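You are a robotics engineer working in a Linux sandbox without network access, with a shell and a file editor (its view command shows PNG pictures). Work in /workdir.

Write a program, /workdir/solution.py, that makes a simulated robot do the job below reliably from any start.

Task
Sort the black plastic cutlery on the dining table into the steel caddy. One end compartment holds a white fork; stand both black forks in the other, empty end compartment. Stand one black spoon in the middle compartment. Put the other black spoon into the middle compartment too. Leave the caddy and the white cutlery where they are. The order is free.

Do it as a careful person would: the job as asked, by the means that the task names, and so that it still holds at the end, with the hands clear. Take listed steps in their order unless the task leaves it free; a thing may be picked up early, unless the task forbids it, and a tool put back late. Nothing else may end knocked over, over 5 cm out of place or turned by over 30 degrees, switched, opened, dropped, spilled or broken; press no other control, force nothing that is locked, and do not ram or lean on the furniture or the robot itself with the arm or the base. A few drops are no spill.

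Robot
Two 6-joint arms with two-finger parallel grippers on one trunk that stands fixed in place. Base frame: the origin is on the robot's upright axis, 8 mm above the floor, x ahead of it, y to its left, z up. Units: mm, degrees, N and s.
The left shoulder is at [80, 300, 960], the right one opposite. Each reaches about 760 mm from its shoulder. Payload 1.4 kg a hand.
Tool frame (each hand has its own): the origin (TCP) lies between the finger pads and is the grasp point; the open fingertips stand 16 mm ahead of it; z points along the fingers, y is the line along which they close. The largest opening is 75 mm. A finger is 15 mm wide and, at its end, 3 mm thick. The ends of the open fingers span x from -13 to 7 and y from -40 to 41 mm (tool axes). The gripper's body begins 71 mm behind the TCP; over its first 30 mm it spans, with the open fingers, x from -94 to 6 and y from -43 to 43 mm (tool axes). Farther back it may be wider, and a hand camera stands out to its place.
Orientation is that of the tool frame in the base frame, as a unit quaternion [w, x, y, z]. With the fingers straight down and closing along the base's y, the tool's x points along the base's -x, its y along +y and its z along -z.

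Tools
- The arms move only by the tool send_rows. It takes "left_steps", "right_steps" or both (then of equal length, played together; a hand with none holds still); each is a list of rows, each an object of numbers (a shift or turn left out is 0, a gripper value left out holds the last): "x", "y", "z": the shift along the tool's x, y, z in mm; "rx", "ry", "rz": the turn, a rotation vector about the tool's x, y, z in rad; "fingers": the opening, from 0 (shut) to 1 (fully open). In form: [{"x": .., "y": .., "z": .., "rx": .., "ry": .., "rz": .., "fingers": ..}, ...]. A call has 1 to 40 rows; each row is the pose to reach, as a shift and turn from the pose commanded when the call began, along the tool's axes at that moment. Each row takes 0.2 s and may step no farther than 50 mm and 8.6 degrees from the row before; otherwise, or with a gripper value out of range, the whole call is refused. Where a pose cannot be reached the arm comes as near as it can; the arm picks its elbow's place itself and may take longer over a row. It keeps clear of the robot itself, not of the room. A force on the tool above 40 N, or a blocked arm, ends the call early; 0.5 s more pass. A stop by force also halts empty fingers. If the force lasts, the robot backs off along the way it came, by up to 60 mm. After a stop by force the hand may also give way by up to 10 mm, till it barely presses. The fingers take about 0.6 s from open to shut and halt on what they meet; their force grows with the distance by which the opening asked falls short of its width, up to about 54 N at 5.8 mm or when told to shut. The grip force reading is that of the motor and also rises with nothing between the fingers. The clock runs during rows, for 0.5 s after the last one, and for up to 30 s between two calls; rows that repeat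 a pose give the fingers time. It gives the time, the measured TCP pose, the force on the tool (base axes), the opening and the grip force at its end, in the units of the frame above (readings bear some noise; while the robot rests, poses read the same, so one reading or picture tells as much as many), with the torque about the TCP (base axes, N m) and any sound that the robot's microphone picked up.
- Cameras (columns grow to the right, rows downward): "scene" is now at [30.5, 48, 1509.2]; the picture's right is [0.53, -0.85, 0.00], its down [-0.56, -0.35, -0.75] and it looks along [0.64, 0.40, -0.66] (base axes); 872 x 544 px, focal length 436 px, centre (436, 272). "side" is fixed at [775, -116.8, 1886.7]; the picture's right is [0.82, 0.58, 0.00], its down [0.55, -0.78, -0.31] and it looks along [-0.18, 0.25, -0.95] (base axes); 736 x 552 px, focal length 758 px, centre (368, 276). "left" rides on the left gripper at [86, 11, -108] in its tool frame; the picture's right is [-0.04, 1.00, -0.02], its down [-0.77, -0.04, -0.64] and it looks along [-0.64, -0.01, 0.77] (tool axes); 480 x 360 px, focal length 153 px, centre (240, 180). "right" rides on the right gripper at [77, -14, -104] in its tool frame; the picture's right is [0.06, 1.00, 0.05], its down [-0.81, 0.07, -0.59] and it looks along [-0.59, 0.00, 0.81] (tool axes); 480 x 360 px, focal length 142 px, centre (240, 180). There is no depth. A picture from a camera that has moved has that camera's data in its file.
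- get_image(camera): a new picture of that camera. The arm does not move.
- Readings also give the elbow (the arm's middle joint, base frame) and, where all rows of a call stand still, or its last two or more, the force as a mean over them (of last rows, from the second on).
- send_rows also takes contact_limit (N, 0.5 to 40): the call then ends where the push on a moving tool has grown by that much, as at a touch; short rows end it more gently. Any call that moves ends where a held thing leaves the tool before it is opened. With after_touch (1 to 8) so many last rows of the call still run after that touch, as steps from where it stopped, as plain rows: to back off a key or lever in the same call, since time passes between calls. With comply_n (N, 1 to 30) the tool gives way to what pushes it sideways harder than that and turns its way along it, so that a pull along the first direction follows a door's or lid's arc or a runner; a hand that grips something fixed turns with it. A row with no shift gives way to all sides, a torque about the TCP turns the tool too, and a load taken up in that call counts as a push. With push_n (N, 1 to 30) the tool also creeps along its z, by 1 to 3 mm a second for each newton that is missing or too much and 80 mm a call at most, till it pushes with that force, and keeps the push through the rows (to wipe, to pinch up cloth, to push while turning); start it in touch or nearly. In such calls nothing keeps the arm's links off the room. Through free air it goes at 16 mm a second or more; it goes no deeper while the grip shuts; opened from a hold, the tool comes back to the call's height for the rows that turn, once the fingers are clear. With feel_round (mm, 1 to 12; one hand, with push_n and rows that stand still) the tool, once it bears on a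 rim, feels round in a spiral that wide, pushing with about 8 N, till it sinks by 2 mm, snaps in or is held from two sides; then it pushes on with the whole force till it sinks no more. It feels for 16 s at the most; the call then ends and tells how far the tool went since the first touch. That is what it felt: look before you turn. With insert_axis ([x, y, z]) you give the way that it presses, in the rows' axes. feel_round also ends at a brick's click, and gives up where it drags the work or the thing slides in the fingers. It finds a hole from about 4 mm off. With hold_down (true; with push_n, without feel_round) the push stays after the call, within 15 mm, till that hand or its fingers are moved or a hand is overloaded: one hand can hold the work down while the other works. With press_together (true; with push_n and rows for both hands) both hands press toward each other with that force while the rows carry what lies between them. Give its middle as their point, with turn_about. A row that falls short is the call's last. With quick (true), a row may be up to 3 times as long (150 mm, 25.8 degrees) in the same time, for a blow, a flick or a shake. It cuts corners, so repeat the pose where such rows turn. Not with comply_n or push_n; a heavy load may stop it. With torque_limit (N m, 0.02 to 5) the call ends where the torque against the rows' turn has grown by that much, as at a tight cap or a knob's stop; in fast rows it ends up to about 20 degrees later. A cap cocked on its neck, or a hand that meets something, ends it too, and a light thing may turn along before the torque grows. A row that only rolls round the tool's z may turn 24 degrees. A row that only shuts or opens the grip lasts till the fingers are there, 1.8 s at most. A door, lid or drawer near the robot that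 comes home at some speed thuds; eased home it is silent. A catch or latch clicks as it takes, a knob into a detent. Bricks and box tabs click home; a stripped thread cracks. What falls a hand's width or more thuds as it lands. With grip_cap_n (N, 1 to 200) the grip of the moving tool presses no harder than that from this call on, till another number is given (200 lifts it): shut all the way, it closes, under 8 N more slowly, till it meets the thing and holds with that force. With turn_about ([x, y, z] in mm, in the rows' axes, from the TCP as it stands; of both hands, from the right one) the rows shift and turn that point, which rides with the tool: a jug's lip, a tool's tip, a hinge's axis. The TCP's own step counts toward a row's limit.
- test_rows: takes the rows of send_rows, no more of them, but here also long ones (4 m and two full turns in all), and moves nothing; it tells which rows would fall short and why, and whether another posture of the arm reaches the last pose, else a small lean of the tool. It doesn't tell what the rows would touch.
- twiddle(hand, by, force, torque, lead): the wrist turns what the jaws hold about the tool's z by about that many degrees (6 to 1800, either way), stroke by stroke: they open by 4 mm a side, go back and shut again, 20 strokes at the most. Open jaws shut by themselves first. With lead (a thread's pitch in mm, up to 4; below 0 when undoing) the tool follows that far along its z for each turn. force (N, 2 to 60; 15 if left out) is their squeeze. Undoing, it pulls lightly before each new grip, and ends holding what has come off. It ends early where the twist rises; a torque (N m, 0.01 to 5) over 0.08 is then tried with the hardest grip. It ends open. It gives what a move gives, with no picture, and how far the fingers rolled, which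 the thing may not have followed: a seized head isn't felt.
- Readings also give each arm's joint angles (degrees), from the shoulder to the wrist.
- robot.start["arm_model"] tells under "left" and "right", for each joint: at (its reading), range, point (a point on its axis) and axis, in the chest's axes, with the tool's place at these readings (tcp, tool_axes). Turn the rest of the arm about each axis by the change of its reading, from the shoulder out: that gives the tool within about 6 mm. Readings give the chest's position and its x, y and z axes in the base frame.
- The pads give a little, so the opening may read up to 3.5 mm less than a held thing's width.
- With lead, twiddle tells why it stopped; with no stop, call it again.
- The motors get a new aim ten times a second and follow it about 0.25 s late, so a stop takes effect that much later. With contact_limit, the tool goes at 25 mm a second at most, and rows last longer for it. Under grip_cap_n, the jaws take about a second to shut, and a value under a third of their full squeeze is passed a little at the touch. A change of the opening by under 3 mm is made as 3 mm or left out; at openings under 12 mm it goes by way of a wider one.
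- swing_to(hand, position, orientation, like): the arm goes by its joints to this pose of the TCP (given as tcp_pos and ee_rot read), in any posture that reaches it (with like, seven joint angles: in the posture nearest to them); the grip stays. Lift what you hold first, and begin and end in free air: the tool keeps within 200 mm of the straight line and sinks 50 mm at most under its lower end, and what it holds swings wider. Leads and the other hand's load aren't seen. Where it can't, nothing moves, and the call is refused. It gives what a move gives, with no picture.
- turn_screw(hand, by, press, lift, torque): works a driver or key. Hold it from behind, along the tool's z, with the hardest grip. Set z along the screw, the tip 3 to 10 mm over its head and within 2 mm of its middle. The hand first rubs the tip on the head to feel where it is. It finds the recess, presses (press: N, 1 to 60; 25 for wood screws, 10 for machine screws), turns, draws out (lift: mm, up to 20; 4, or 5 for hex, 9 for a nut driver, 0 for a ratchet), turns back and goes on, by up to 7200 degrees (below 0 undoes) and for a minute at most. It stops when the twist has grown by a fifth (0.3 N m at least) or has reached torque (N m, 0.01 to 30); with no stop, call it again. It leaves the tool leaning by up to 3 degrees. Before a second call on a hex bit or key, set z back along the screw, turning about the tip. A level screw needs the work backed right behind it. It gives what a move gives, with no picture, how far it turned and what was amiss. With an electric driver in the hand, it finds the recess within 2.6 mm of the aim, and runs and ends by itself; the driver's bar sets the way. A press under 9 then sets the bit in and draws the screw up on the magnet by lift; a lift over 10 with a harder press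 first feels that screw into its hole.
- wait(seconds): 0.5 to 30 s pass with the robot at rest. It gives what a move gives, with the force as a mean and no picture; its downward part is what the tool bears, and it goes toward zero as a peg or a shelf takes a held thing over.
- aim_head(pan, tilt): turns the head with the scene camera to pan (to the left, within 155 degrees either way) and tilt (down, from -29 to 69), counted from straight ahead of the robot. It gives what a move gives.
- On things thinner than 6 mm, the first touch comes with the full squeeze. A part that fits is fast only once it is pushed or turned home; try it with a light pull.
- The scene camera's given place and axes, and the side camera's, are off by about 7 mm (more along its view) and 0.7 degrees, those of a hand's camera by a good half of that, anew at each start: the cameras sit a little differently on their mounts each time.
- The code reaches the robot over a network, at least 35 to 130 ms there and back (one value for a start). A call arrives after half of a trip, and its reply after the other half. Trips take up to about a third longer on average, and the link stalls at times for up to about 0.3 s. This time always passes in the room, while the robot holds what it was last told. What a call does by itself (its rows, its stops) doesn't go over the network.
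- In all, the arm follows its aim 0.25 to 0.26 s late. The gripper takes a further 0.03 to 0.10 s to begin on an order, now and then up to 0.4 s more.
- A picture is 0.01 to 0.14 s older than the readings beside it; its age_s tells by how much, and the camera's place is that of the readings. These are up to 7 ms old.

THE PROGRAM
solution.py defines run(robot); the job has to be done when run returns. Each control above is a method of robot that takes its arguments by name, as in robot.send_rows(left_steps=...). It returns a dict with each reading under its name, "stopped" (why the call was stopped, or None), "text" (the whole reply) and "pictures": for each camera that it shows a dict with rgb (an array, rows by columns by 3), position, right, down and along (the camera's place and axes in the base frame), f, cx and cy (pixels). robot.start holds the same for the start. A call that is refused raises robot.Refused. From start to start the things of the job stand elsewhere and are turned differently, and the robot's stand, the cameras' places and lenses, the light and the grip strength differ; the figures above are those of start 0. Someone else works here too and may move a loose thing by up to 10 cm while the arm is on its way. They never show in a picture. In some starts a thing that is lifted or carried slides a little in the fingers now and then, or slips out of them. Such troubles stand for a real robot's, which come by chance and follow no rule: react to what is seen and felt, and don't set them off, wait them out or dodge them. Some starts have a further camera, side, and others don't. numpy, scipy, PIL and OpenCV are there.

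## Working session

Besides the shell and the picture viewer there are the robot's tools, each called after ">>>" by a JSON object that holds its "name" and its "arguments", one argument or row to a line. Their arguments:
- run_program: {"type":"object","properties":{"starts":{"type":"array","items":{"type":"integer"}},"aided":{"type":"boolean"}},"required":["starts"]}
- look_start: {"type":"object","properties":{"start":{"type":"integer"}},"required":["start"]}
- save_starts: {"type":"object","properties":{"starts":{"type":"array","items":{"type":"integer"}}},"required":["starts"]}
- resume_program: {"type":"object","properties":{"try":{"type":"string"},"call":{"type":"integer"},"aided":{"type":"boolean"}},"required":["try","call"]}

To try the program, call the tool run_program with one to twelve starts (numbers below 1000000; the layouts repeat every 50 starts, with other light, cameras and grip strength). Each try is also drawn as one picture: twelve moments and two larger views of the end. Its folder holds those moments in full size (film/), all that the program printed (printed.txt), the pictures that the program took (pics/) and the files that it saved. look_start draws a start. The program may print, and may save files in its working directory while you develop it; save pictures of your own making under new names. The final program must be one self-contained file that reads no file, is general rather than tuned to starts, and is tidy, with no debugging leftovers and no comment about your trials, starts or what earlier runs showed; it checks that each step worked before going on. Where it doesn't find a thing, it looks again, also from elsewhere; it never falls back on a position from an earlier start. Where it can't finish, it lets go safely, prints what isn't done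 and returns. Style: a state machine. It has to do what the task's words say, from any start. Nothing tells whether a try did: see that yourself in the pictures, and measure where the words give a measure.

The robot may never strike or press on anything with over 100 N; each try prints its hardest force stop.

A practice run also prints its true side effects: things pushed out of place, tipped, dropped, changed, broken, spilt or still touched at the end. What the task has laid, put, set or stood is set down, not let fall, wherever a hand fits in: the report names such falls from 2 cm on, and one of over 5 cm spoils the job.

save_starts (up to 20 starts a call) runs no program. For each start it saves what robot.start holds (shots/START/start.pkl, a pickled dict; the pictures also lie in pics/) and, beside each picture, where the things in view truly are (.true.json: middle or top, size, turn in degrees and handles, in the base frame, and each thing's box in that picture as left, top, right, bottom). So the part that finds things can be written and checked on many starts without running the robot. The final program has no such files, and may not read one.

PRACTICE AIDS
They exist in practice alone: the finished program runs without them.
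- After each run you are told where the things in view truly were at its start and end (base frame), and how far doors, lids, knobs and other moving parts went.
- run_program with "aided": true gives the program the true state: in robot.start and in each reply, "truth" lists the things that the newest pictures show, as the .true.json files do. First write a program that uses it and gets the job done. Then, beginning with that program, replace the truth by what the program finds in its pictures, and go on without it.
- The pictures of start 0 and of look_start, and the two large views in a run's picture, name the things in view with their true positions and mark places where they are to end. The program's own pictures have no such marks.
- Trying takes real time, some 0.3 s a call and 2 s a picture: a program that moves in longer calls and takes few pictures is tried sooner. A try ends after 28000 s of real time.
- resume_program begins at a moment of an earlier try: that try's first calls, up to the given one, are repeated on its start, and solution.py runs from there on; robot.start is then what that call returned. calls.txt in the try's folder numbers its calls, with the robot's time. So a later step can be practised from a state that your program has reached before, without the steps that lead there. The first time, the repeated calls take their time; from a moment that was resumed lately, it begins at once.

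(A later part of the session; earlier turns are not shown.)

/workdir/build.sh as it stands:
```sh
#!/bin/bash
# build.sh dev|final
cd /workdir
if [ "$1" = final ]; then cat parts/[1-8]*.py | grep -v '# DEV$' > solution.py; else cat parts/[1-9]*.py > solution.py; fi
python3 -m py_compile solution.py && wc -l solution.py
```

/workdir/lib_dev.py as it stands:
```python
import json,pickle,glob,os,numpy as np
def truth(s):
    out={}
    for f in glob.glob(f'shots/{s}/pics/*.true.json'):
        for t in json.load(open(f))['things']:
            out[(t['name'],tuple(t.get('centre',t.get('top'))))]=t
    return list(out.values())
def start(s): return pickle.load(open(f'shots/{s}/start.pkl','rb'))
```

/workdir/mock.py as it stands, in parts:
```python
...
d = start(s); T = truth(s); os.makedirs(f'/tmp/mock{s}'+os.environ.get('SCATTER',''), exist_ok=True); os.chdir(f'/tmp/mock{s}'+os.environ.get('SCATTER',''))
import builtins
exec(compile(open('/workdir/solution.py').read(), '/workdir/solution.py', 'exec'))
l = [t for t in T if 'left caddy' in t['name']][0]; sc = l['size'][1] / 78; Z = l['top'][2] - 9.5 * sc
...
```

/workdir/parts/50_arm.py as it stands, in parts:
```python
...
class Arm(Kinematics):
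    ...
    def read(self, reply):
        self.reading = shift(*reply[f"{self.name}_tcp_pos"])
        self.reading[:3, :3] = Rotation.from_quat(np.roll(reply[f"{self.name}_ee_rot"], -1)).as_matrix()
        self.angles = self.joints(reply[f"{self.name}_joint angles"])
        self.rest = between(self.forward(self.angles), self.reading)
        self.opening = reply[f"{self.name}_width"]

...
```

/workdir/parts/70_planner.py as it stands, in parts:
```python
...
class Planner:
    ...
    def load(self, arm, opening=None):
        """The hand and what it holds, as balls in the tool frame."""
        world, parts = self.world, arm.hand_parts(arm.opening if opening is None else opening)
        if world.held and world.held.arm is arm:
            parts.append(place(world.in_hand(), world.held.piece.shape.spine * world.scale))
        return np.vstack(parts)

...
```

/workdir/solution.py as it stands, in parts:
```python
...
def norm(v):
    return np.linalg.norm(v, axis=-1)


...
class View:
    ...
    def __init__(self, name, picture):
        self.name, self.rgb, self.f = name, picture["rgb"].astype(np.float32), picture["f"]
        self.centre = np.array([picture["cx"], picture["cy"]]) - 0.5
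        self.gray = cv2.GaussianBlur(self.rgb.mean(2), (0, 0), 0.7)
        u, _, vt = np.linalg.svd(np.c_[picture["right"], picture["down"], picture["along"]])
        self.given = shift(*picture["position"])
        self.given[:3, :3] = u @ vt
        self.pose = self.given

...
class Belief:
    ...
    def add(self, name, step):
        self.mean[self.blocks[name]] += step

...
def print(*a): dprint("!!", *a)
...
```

```bash
cd /workdir; python3 - <<'E'
s=open('mock.py').read()
s=s.replace("""import builtins
""","""import builtins, glob, json
from PIL import Image
_r = sorted(r for r in glob.glob('/workdir/runs/0*_start*') if int(r.split('start')[1]) % 50 == s and os.path.exists(r + '/pics/005_scene.png'))[-1]
_f = sorted(glob.glob(_r + '/pics/*_scene.png'))[1 + (s == 35)]
d['pictures']['scene'] = dict(json.load(open(_f[:-3] + 'json')), rgb=np.array(Image.open(_f).convert('RGB')))
""")
open('mock.py','w').write(s)
E
cat > mockall.sh <<'E'
#!/bin/bash
# mockall.sh TAG SEEDOFFSET starts... : mock runs with the pieces scattered at random
cd /workdir; export OMP_NUM_THREADS=1 OPENBLAS_NUM_THREADS=1 SCATTER=$1; o=$2; shift 2
echo $@ | tr ' ' '\n' | xargs -P2 -I{} bash -c "python3 mock.py {} 0 \$(({}+$o)) 2>&1 | tail -1" | sed 's/ held False//;s/ calls /:/;s/ seen 4//;s/ left 0//' | tr '\n' ';'
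E
cat > mlg.sh <<'E'
#!/bin/bash
sed -E -e 's/  +/ /g' -e 's/\[ /[/g' -e 's/array//g' -e "s/[()']//g" -e 's/\.[0-9]? ?([], ])/\1/g' -e 's/ cpu.*//' /tmp/mock$1/log.txt | grep -E 'pad|!!' | cut -c1-130 | uniq -c | sed -E 's/^ +//'
E
ls shots | wc -l; time bash mockall.sh a 0 5 20 0 2 15 18 29 46 34 44 33 30 26 13 25 24
```

```text
50
20:198;5:258;0:246;2:211;18:210;15:208;46:217;29:194 seen 3;34:174;44:204;33:178;30:220;26:231;IndexError: list index out of range;13:232;24:148;
real	2m50.056s
user	5m17.209s
sys	0m4.186s
```

```bash
cd /workdir; sed -i "s#and os.path.exists(r + '/pics/005_scene.png')#and len(glob.glob(r + '/pics/*_scene.png')) > 5#" mock.py; for t in b:100 c:200; do bash mockall.sh ${t%:*} ${t#*:} 5 20 0 2 15 18 29 46 34 44 33 30 26 13 35 24 1 3 16 31 37 38 39; echo; done
```

```text
20:230;5:240;2:198;0:240;15:184;18:240;29:201 seen 3;46:227;34:122;44:220;33:206;30:232;26:236;13:193;35:243;24:176;1:108 seen 2;3:179;16:147;31:180;37:163 seen 3;38:150;39:149;
5:213;20:226;0:227;2:209;15:213;18:255;46:180;29:165 seen 3;34:203;44:246;30:177;33:212;26:197;13:196;24:149;35:183;1:107 seen 2;3:141;16:166;31:225;37:163 seen 3;38:123;39:151;
```

```bash
cd /workdir; for t in d:300 e:400 f:500 g:600; do bash mockall.sh ${t%:*} ${t#*:} 5 20 0 2 18 29 46 30 26 35; echo; done
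```

```text
5:258;20:256;0:228;2:210;18:228;29:196 seen 3;46:210;30:204;35:154;26:232;
20:254;5:315;0:249;2:225;18:209;29:167 seen 3;46:197;30:235;26:207;35:155;
5:240;20:217;2:210;0:265;18:181;29:209 seen 3;46:209;30:207;26:238;35:154;
20:225;5:301;0:257;2:183;18:239;29:197 seen 3;46:178;30:225;26:205;35:156;
```

```bash
cd /workdir; bash build.sh final; awk 'length>120' solution.py; grep -nE "DEV|dprint|truth|open\(|pickle|_S\[" solution.py; cp solution.py old/final_045.py; cp -r parts old/p45; export OMP_NUM_THREADS=1 OPENBLAS_NUM_THREADS=1; (python3 mock.py 20 0.03 1 | tail -2) & (python3 mock.py 34 0.1 2 | tail -3); wait
```

```text
1583 solution.py
lay_down: mock stop
20 calls 298 seen 4 left 0 held False
Not done: 2 black fork(s) not put into the caddy.
Not done: 1 black spoon(s) not put into the caddy.
34 calls 165 seen 4 left 3 held False
```

>>> {"name": "run_program", "arguments": {
  "starts": [184,234,138,139,111,112,143,146,149,155,170,150],
  "aided": false
}}

```text
start 184: the program ran to its end; ended at 454 s after 291 calls; force stops 0; side effects: none; picture: runs/046_start184/film.png
truly, at the start (base frame, mm): plastic fork middle [273.0, -657.0, 792.0], turned 145.0 degrees; left caddy compartment top [476.0, -576.0, 795.0], turned -28.0 degrees; plastic fork middle [320.0, -586.0, 792.0], turned 114.0 degrees; plastic spoon middle [668.0, -398.0, 792.0], turned 175.0 degrees; middle caddy compartment top [529.0, -604.0, 795.0], turned -28.0 degrees; plastic spoon middle [534.0, -253.0, 792.0], turned -139.0 degrees; plastic fork middle [307.0, -788.0, 792.0], turned 46.0 degrees; plastic fork middle [338.0, -782.0, 790.0], turned 49.0 degrees; plastic fork middle [353.0, -791.0, 797.0], turned 21.0 degrees; plastic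 spoon middle [334.0, -823.0, 796.0], turned 22.0 degrees; plastic fork middle [365.0, -798.0, 792.0], turned 43.0 degrees; plastic spoon middle [385.0, -824.0, 796.0], turned 67.0 degrees; plastic fork middle [342.0, -869.0, 792.0], turned 54.0 degrees; plastic spoon middle [429.0, -801.0, 792.0], turned 57.0 degrees; plastic fork middle [358.0, -891.0, 794.0], turned 31.0 degrees; plastic fork middle [381.0, -890.0, 799.0], turned 4.0 degrees
truly, at the end (base frame, mm): plastic fork middle [444.0, -585.0, 878.0], turned 152.0 degrees; left caddy compartment top [476.0, -576.0, 795.0], turned -28.0 degrees; plastic fork middle [468.0, -545.0, 877.0], turned 138.0 degrees; plastic spoon middle [529.0, -585.0, 867.0], turned 143.0 degrees; middle caddy compartment top [529.0, -604.0, 795.0], turned -28.0 degrees; plastic spoon middle [499.0, -613.0, 875.0], turned 169.0 degrees

start 234: the program ran to its end; ended at 636 s after 368 calls; force stops 0; side effects: none; picture: runs/046_start234/film.png
truly, at the start (base frame, mm): plastic fork middle [273.0, -657.0, 792.0], turned 145.0 degrees; left caddy compartment top [476.0, -576.0, 795.0], turned -28.0 degrees; plastic fork middle [320.0, -586.0, 792.0], turned 114.0 degrees; plastic spoon middle [668.0, -398.0, 792.0], turned 175.0 degrees; plastic spoon middle [534.0, -253.0, 792.0], turned -139.0 degrees; plastic fork middle [307.0, -788.0, 792.0], turned 46.0 degrees; plastic fork middle [338.0, -782.0, 790.0], turned 49.0 degrees; plastic fork middle [353.0, -791.0, 797.0], turned 21.0 degrees; plastic spoon middle [334.0, -823.0, 796.0], turned 22.0 degrees; plastic fork middle [365.0, -798.0, 792.0], turned 43.0 degrees; plastic spoon middle [385.0, -824.0, 796.0], turned 67.0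 degrees; plastic fork middle [342.0, -869.0, 792.0], turned 54.0 degrees; plastic spoon middle [429.0, -801.0, 792.0], turned 57.0 degrees; plastic fork middle [358.0, -891.0, 794.0], turned 31.0 degrees; plastic fork middle [381.0, -890.0, 799.0], turned 4.0 degrees; cutlery caddy middle [529.0, -604.0, 849.0], turned -28.0 degrees
truly, at the end (base frame, mm): plastic fork middle [444.0, -584.0, 878.0], turned 152.0 degrees; left caddy compartment top [476.0, -576.0, 795.0], turned -28.0 degrees; plastic fork middle [468.0, -545.0, 877.0], turned 141.0 degrees; plastic spoon middle [498.0, -615.0, 875.0], turned -167.0 degrees; plastic spoon middle [520.0, -573.0, 875.0], turned 114.0 degrees
aim: the spoon cannot be stood in the caddy with this grip
aim: the spoon cannot be stood in the caddy with this grip
approach: the piece is not where it was

start 138: the program ran to its end; ended at 322 s after 190 calls; force stops 0; side effects: none; picture: runs/046_start138/film.png
truly, at the start (base frame, mm): plastic fork middle [449.0, -197.0, 710.0], turned 16.0 degrees; left caddy compartment top [534.0, -34.0, 713.0], turned 1.0 degrees; plastic fork middle [361.0, -82.0, 710.0], turned 131.0 degrees; plastic spoon middle [482.0, 103.0, 710.0], turned 169.0 degrees; middle caddy compartment top [592.0, -34.0, 713.0], turned 1.0 degrees; plastic spoon middle [329.0, 168.0, 710.0], turned 70.0 degrees; cutlery caddy middle [592.0, -34.0, 766.0], turned 1.0 degrees; plastic fork middle [557.0, -302.0, 710.0], turned 93.0 degrees; plastic fork middle [573.0, -278.0, 708.0], turned 95.0 degrees; plastic fork middle [647.0, -13.0, 791.0], turned 91.0 degrees; plastic fork middle [587.0, -274.0, 715.0], turned 67.0 degrees; plastic spoon middle [596.0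, -306.0, 716.0], turned 68.0 degrees; plastic fork middle [600.0, -271.0, 710.0], turned 89.0 degrees; plastic spoon middle [629.0, -273.0, 714.0], turned 114.0 degrees
truly, at the end (base frame, mm): plastic fork middle [511.0, -9.0, 794.0], turned 172.0 degrees; left caddy compartment top [534.0, -34.0, 713.0], turned 1.0 degrees; plastic fork middle [511.0, -56.0, 794.0], turned -165.0 degrees; plastic spoon middle [583.0, -13.0, 783.0], turned -179.0 degrees; middle caddy compartment top [592.0, -34.0, 713.0], turned 1.0 degrees; plastic spoon middle [571.0, -57.0, 791.0], turned -134.0 degrees
grasp: stopped in row 2 (right hand): the held thing left the tool; the commanded pose is now the measured one

start 139: the program ran to its end; ended at 459 s after 262 calls; force stops 0; side effects: none; picture: runs/046_start139/film.png
truly, at the start (base frame, mm): plastic fork middle [337.0, -143.0, 742.0], turned -177.0 degrees; left caddy compartment top [489.0, 17.0, 746.0], turned 0.0 degrees; plastic fork middle [281.0, -63.0, 742.0], turned -160.0 degrees; plastic spoon middle [361.0, 66.0, 742.0], turned 76.0 degrees; middle caddy compartment top [551.0, 17.0, 746.0], turned 0.0 degrees; plastic spoon middle [362.0, 218.0, 742.0], turned 154.0 degrees; plastic fork middle [510.0, -259.0, 742.0], turned 92.0 degrees; plastic fork middle [527.0, -235.0, 740.0], turned 94.0 degrees; plastic fork middle [542.0, -230.0, 748.0], turned 66.0 degrees; plastic spoon middle [550.0, -264.0, 748.0], turned 67.0 degrees; plastic fork middle [555.0, -227.0, 742.0], turned 89.0 degrees; plastic fork middle [586.0, -288.0, 742.0], turned 99.0 degrees; plastic spoon middle [585.0, -230.0, 747.0], turned 113.0 degrees; plastic fork middle [609.0, -291.0, 746.0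], turned 80.0 degrees; small flowered vase middle [587.0, 425.0, 770.0], turned -10.0 degrees; plastic fork middle [624.0, -276.0, 750.0], turned 50.0 degrees
truly, at the end (base frame, mm): plastic fork middle [469.0, 40.0, 828.0], turned 177.0 degrees; left caddy compartment top [489.0, 17.0, 746.0], turned 0.0 degrees; plastic fork middle [466.0, -6.0, 829.0], turned -163.0 degrees; plastic spoon middle [541.0, -5.0, 819.0], turned -176.0 degrees; middle caddy compartment top [551.0, 17.0, 746.0], turned 0.0 degrees; plastic spoon middle [541.0, 38.0, 819.0], turned 174.0 degrees

start 111: the program ran to its end; ended at 365 s after 222 calls; force stops 0; side effects: none; picture: runs/046_start111/film.png
truly, at the start (base frame, mm): plastic fork middle [370.0, -167.0, 751.0], turned 133.0 degrees; left caddy compartment top [514.0, -24.0, 755.0], turned 5.0 degrees; plastic fork middle [371.0, -75.0, 751.0], turned -6.0 degrees; plastic spoon middle [480.0, 209.0, 751.0], turned 102.0 degrees; middle caddy compartment top [568.0, -19.0, 755.0], turned 5.0 degrees; plastic spoon middle [331.0, 146.0, 751.0], turned -83.0 degrees; plastic fork middle [515.0, -298.0, 751.0], turned 86.0 degrees; plastic fork middle [534.0, -275.0, 749.0], turned 88.0 degrees; plastic fork middle [550.0, -272.0, 756.0], turned 60.0 degrees; plastic spoon middle [554.0, -307.0, 755.0], turned 61.0 degrees; plastic fork middle [563.0, -271.0, 751.0], turned 82.0 degrees; plastic spoon middle [592.0, -277.0, 756.0], turned 107.0 degrees; plastic fork middle [588.0, -335.0, 751.0], turned 93.0 degrees; plastic fork middle [612.0, -341.0, 753.0], turned 71.0 degrees; plastic spoon middle [610.0, -235.0, 751.0], turned 96.0 degrees; plastic fork middle [628.0, -328.0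, 758.0], turned 43.0 degrees
truly, at the end (base frame, mm): plastic fork middle [496.0, -47.0, 828.0], turned -159.0 degrees; left caddy compartment top [514.0, -24.0, 755.0], turned 5.0 degrees; plastic fork middle [492.0, -5.0, 830.0], turned -174.0 degrees; plastic spoon middle [549.0, -43.0, 827.0], turned -173.0 degrees; middle caddy compartment top [568.0, -19.0, 755.0], turned 5.0 degrees; plastic spoon middle [546.0, 0.0, 827.0], turned 157.0 degrees
lift: stopped in row 4 (right hand): the held thing left the tool; the commanded pose is now the measured one

start 112: the program ran to its end; ended at 263 s after 167 calls; force stops 0; side effects: none; picture: runs/046_start112/film.png
truly, at the start (base frame, mm): plastic fork middle [347.0, -161.0, 711.0], turned 40.0 degrees; left caddy compartment top [479.0, 36.0, 715.0], turned -3.0 degrees; plastic fork middle [299.0, -40.0, 711.0], turned 15.0 degrees; plastic spoon middle [347.0, 175.0, 711.0], turned 78.0 degrees; middle caddy compartment top [532.0, 33.0, 715.0], turned -3.0 degrees; plastic spoon middle [255.0, 242.0, 711.0], turned -100.0 degrees; cutlery caddy middle [532.0, 33.0, 762.0], turned -3.0 degrees; plastic fork middle [586.0, 50.0, 785.0], turned 91.0 degrees; small flowered vase middle [584.0, 406.0, 739.0], turned -12.0 degrees; plastic fork middle [507.0, -229.0, 710.0], turned 93.0 degrees; plastic fork middle [491.0, -252.0, 711.0], turned 90.0 degrees; plastic fork middle [522.0, -224.0, 716.0], turned 65.0 degrees; plastic fork middle [535.0, -222.0, 711.0], turned 87.0 degrees; plastic spoon middle [529.0, -257.0, 716.0], turned 66.0 degrees; plastic spoon middle [563.0, -226.0, 716.0], turned 111.0 degrees; lid middle [575.0, 568.0, 886.0], turned 28.0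 degrees
truly, at the end (base frame, mm): plastic fork middle [460.0, 57.0, 786.0], turned 167.0 degrees; left caddy compartment top [479.0, 36.0, 715.0], turned -3.0 degrees; plastic fork middle [458.0, 16.0, 786.0], turned -169.0 degrees; plastic spoon middle [523.0, 17.0, 777.0], turned -174.0 degrees; middle caddy compartment top [532.0, 33.0, 715.0], turned -3.0 degrees; plastic spoon middle [524.0, 53.0, 777.0], turned 175.0 degrees

start 143: the program ran to its end; ended at 414 s after 237 calls; force stops 0; side effects: none; picture: runs/046_start143/film.png
truly, at the start (base frame, mm): plastic fork middle [391.0, -55.0, 725.0], turned -178.0 degrees; left caddy compartment top [552.0, 47.0, 728.0], turned 25.0 degrees; plastic fork middle [404.0, 25.0, 725.0], turned 9.0 degrees; plastic spoon middle [404.0, 288.0, 725.0], turned -135.0 degrees; middle caddy compartment top [600.0, 70.0, 728.0], turned 25.0 degrees; plastic spoon middle [333.0, 173.0, 725.0], turned 168.0 degrees; cutlery caddy middle [600.0, 70.0, 776.0], turned 25.0 degrees; plastic fork middle [641.0, 112.0, 800.0], turned 120.0 degrees
truly, at the end (base frame, mm): plastic fork middle [530.0, 72.0, 802.0], turned 134.0 degrees; left caddy compartment top [552.0, 47.0, 728.0], turned 25.0 degrees; plastic fork middle [541.0, 19.0, 802.0], turned -152.0 degrees; plastic spoon middle [575.0, 82.0, 798.0], turned -170.0 degrees; middle caddy compartment top [600.0, 70.0, 728.0], turned 25.0 degrees; plastic spoon middle [592.0, 42.0, 799.0], turned -131.0 degrees
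approach: the piece is not where it was

start 146: the program ran to its end; ended at 590 s after 344 calls; force stops 0; side effects: none; picture: runs/046_start146/film.png
truly, at the start (base frame, mm): plastic fork middle [620.0, 66.0, 793.0], turned -75.0 degrees; left caddy compartment top [718.0, 215.0, 797.0], turned 8.0 degrees; plastic fork middle [532.0, 196.0, 793.0], turned -168.0 degrees; plastic spoon middle [749.0, 397.0, 793.0], turned 109.0 degrees; middle caddy compartment top [779.0, 223.0, 797.0], turned 8.0 degrees; plastic spoon middle [591.0, 293.0, 793.0], turned -30.0 degrees; cutlery caddy middle [779.0, 223.0, 853.0], turned 8.0 degrees; plastic fork middle [836.0, 254.0, 880.0], turned 99.0 degrees
truly, at the end (base frame, mm): plastic fork middle [690.0, 235.0, 883.0], turned 177.0 degrees; left caddy compartment top [718.0, 215.0, 797.0], turned 8.0 degrees; plastic fork middle [696.0, 188.0, 883.0], turned -165.0 degrees; plastic spoon middle [761.0, 195.0, 879.0], turned -152.0 degrees; middle caddy compartment top [779.0, 223.0, 797.0], turned 8.0 degrees; plastic spoon middle [753.0, 245.0, 879.0], turned 156.0 degrees
approach: the piece is not where it was
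carry: stopped in row 7 (left hand): the held thing left the tool; the commanded pose is now the measured one

start 149: the program ran to its end; ended at 553 s after 303 calls; force stops 0; side effects: none; picture: runs/046_start149/film.png
truly, at the start (base frame, mm): plastic fork middle [342.0, -187.0, 729.0], turned -168.0 degrees; left caddy compartment top [488.0, -35.0, 732.0], turned -10.0 degrees; plastic fork middle [281.0, -57.0, 729.0], turned 180.0 degrees; plastic spoon middle [400.0, 97.0, 729.0], turned -165.0 degrees; middle caddy compartment top [539.0, -44.0, 732.0], turned -10.0 degrees; plastic spoon middle [359.0, 200.0, 729.0], turned -155.0 degrees; cutlery caddy middle [539.0, -44.0, 779.0], turned -10.0 degrees; plastic fork middle [596.0, -33.0, 803.0], turned 86.0 degrees; plastic fork middle [523.0, -268.0, 727.0], turned 97.0 degrees; plastic fork middle [508.0, -293.0, 729.0], turned 94.0 degrees; plastic fork middle [538.0, -263.0, 734.0], turned 69.0 degrees; plastic fork middle [551.0, -260.0, 729.0], turned 91.0 degrees; plastic spoon middle [547.0, -295.0, 733.0], turned 70.0 degrees; plastic spoon middle [580.0, -262.0, 733.0], turned 115.0 degrees; small flowered vase middle [557.0, 383.0, 757.0], turned -8.0 degrees; plastic spoon middle [591.0, -218.0, 729.0], turned 104.0 degrees
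truly, at the end (base frame, mm): plastic fork middle [471.0, -10.0, 804.0], turned 166.0 degrees; left caddy compartment top [488.0, -35.0, 732.0], turned -10.0 degrees; plastic fork middle [472.0, -63.0, 804.0], turned -111.0 degrees; plastic spoon middle [528.0, -63.0, 795.0], turned 167.0 degrees; middle caddy compartment top [539.0, -44.0, 732.0], turned -10.0 degrees; plastic spoon middle [525.0, -20.0, 801.0], turned 161.0 degrees
approach: the piece is not where it was

start 155: the program ran to its end; ended at 468 s after 287 calls; force stops 0; side effects: none; picture: runs/046_start155/film.png
truly, at the start (base frame, mm): plastic fork middle [611.0, -15.0, 827.0], turned 37.0 degrees; left caddy compartment top [767.0, 192.0, 831.0], turned 14.0 degrees; plastic fork middle [631.0, 122.0, 827.0], turned 16.0 degrees; plastic spoon middle [620.0, 256.0, 827.0], turned 165.0 degrees; middle caddy compartment top [829.0, 207.0, 831.0], turned 14.0 degrees; plastic spoon middle [568.0, 189.0, 827.0], turned -15.0 degrees; cutlery caddy middle [829.0, 207.0, 889.0], turned 14.0 degrees
truly, at the end (base frame, mm): plastic fork middle [748.0, 163.0, 919.0], turned -166.0 degrees; left caddy compartment top [766.0, 192.0, 831.0], turned 14.0 degrees; plastic fork middle [735.0, 210.0, 919.0], turned 172.0 degrees; plastic spoon middle [800.0, 227.0, 916.0], turned 156.0 degrees; middle caddy compartment top [828.0, 207.0, 831.0], turned 14.0 degrees; plastic spoon middle [825.0, 179.0, 908.0], turned -171.0 degrees

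start 170: the program ran to its end; ended at 481 s after 286 calls; force stops 0; side effects: none; picture: runs/046_start170/film.png
truly, at the start (base frame, mm): plastic fork middle [664.0, 27.0, 811.0], turned -173.0 degrees; left caddy compartment top [744.0, 145.0, 815.0], turned -14.0 degrees; plastic fork middle [530.0, 109.0, 811.0], turned -178.0 degrees; plastic spoon middle [732.0, 320.0, 811.0], turned 168.0 degrees; middle caddy compartment top [805.0, 130.0, 815.0], turned -14.0 degrees; plastic spoon middle [483.0, 275.0, 811.0], turned -83.0 degrees; plastic fork middle [794.0, -183.0, 811.0], turned 94.0 degrees; cutlery caddy middle [805.0, 130.0, 871.0], turned -14.0 degrees; plastic fork middle [811.0, -156.0, 809.0], turned 97.0 degrees
truly, at the end (base frame, mm): plastic fork middle [714.0, 127.0, 901.0], turned -176.0 degrees; left caddy compartment top [744.0, 145.0, 815.0], turned -14.0 degrees; plastic fork middle [726.0, 175.0, 902.0], turned 110.0 degrees; plastic spoon middle [788.0, 159.0, 898.0], turned 130.0 degrees; middle caddy compartment top [805.0, 130.0, 815.0], turned -14.0 degrees; plastic spoon middle [776.0, 112.0, 898.0], turned -147.0 degrees
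approach: the piece is not where it was
lift: the spoon does not sit right in the fingers
carry: stopped in row 1 (left hand): the held thing left the tool; the commanded pose is now the measured one

start 150: the program ran to its end; ended at 538 s after 316 calls; force stops 0; side effects: none; picture: runs/046_start150/film.png
truly, at the start (base frame, mm): plastic fork middle [664.0, 0.0, 800.0], turned -31.0 degrees; left caddy compartment top [762.0, 179.0, 804.0], turned -9.0 degrees; plastic fork middle [630.0, 155.0, 800.0], turned 87.0 degrees; plastic spoon middle [770.0, 310.0, 800.0], turned -164.0 degrees; middle caddy compartment top [819.0, 170.0, 804.0], turned -9.0 degrees; plastic spoon middle [547.0, 365.0, 800.0], turned 102.0 degrees; plastic fork middle [787.0, -119.0, 800.0], turned 91.0 degrees; cutlery caddy middle [819.0, 170.0, 856.0], turned -9.0 degrees
truly, at the end (base frame, mm): plastic fork middle [735.0, 162.0, 884.0], turned -164.0 degrees; left caddy compartment top [761.0, 179.0, 804.0], turned -9.0 degrees; plastic fork middle [744.0, 203.0, 882.0], turned 167.0 degrees; plastic spoon middle [794.0, 151.0, 880.0], turned -152.0 degrees; middle caddy compartment top [818.0, 170.0, 804.0], turned -9.0 degrees; plastic spoon middle [802.0, 196.0, 880.0], turned 137.0 degrees
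approach: the piece is not where it was
```

```bash
cd /workdir; cmp solution.py runs/046_start150/solution.py && echo same-as-tested; python3 - <<'E'
import cv2,glob,json,ast,re,numpy as np
D={184:((476,-576,795),(529,-604,795),-28,[(444,-585,878),(468,-545,877),(529,-585,867),(499,-613,875)]),
234:((476,-576,795),(529,-604,795),-28,[(444,-584,878),(468,-545,877),(498,-615,875),(520,-573,875)]),
138:((534,-34,713),(592,-34,713),1,[(511,-9,794),(511,-56,794),(583,-13,783),(571,-57,791)]),
139:((489,17,746),(551,17,746),0,[(469,40,828),(466,-6,829),(541,-5,819),(541,38,819)]),
111:((514,-24,755),(568,-19,755),5,[(496,-47,828),(492,-5,830),(549,-43,827),(546,0,827)]),
112:((479,36,715),(532,33,715),-3,[(460,57,786),(458,16,786),(523,17,777),(524,53,777)]),
143:((552,47,728),(600,70,728),25,[(530,72,802),(541,19,802),(575,82,798),(592,42,799)]),
146:((718,215,797),(779,223,797),8,[(690,235,883),(696,188,883),(761,195,879),(753,245,879)]),
149:((488,-35,732),(539,-44,732),-10,[(471,-10,804),(472,-63,804),(528,-63,795),(525,-20,801)]),
155:((766,192,831),(828,207,831),14,[(748,163,919),(735,210,919),(800,227,916),(825,179,908)]),
170:((744,145,815),(805,130,815),-14,[(714,127,901),(726,175,902),(788,159,898),(776,112,898)]),
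150:((761,179,804),(818,170,804),-9,[(735,162,884),(744,203,882),(794,151,880),(802,196,880)])}
rows=[];A=[]
for s,(l,m,y,P) in D.items():
    sc=np.linalg.norm(np.subtract(l,m))/57.5;c,n=np.cos(np.radians(y)),np.sin(np.radians(y));R=np.array([[c,n,0],[-n,c,0],[0,0,1]])
    A+=[R@np.subtract(p,l if i<2 else m)/sc for i,p in enumerate(P)]
    f=sorted(glob.glob(f'runs/046_start{s}/pics/*scene.png'))[-1]; j=json.load(open(f[:-3]+'json'))
    p=np.add(m,[0,0,60])-j['position']; u=j['cx']+j['f']*(p@j['right'])/(p@j['along']); v=j['cy']+j['f']*(p@j['down'])/(p@j['along'])
    a=cv2.resize(cv2.getRectSubPix(cv2.imread(f),(130,130),(u,v)),(230,230),interpolation=cv2.INTER_CUBIC)
    h=sorted(glob.glob(f'runs/046_start{s}/pics/*left.png')+glob.glob(f'runs/046_start{s}/pics/*right.png'))[-1]
    b=cv2.resize(cv2.getRectSubPix(cv2.imread(h),(190,110),(240,95)),(230,133))[::-1,::-1]
    t=np.vstack([(np.clip(x/np.percentile(x,98),0,1)**.55*255).astype(np.uint8) for x in (a,b)]); cv2.putText(t,str(s),(5,22),0,.7,(0,0,255),2); rows.append(t)
cv2.imwrite('tmp/ends2.png',np.vstack([np.hstack(rows[:6]),np.hstack(rows[6:])]))
A=np.array(A); print('offset from own compartment (scale 1): min',A.min(0).round(),'max',A.max(0).round(),'; walls at 26.5 / 39; leaning',(A[:,2]<73).sum())
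src=open('solution.py').read(); T=ast.parse(src)
print('unused:',[n.name for n in ast.walk(T) if isinstance(n,(ast.FunctionDef,ast.ClassDef)) and not n.name.startswith('__') and len(re.findall(r'\b'+n.name+r'\b',src))<2])
E
```

```text
same-as-tested
offset from own compartment (scale 1): min [-24. -34.  67.] max [-8. 35. 80.] ; walls at 26.5 / 39; leaning 8
unused: []
```

View /workdir/tmp/ends2.png

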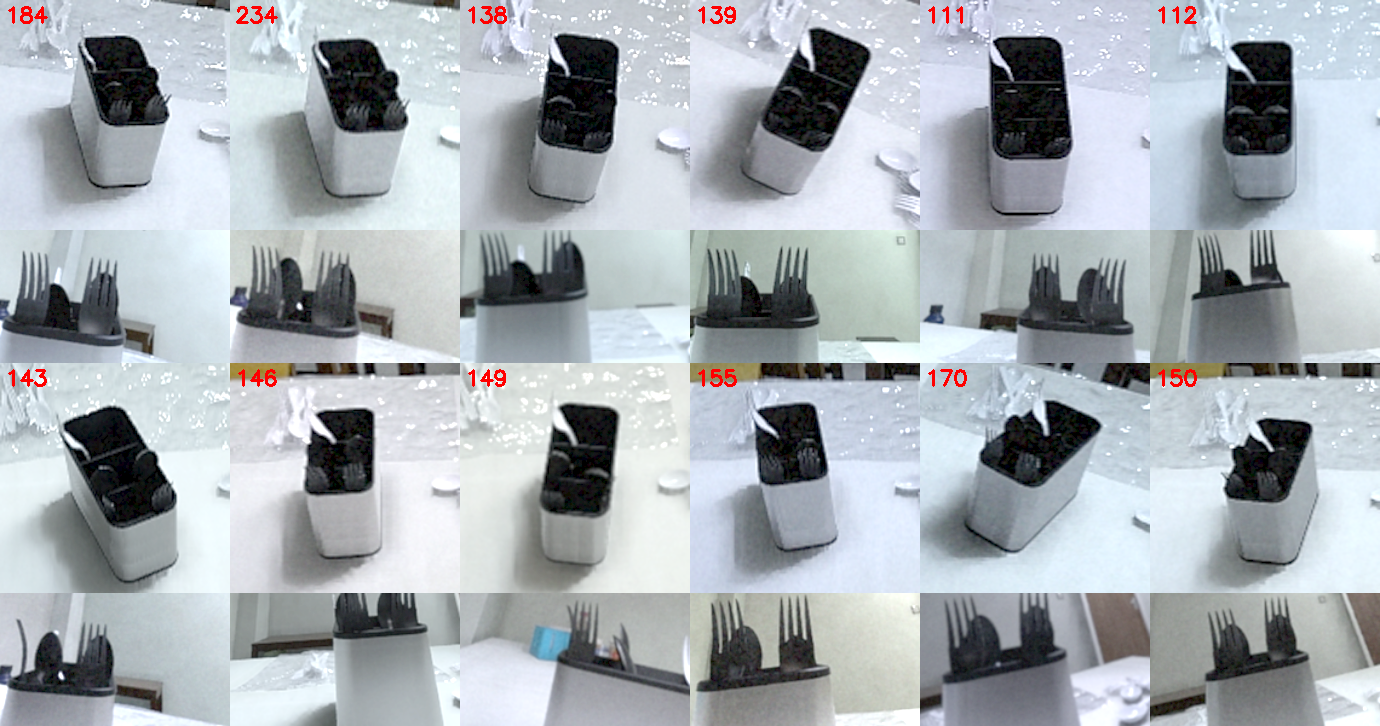

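```bash
cd /workdir; cmp solution.py runs/046_start150/solution.py && echo same-as-tested; python3 -m py_compile solution.py && echo compiles; grep -cE "DEV|dprint|truth|open\(|pickle" solution.py; grep -H . runs/046_start*/printed.txt | sed 's#runs/046_##;s#/printed.txt##' | cut -c1-110
```

```text
same-as-tested
compiles
0
start111:lift: stopped in row 4 (right hand): the held thing left the tool; the commanded pose is now the meas
start138:grasp: stopped in row 2 (right hand): the held thing left the tool; the commanded pose is now the mea
start143:approach: the piece is not where it was
start146:approach: the piece is not where it was
start146:carry: stopped in row 7 (left hand): the held thing left the tool; the commanded pose is now the meas
start149:approach: the piece is not where it was
start150:approach: the piece is not where it was
start170:approach: the piece is not where it was
start170:lift: the spoon does not sit right in the fingers
start170:carry: stopped in row 1 (left hand): the held thing left the tool; the commanded pose is now the meas
start234:aim: the spoon cannot be stood in the caddy with this grip
start234:aim: the spoon cannot be stood in the caddy with this grip
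start234:approach: the piece is not where it was
```

```bash
cd /workdir && cmp solution.py old/final_045.py && echo identical && python3 -c "import ast;ast.parse(open('solution.py').read());print('parses')" && wc -l solution.py
```

```text
identical
parses
1583 solution.py
```

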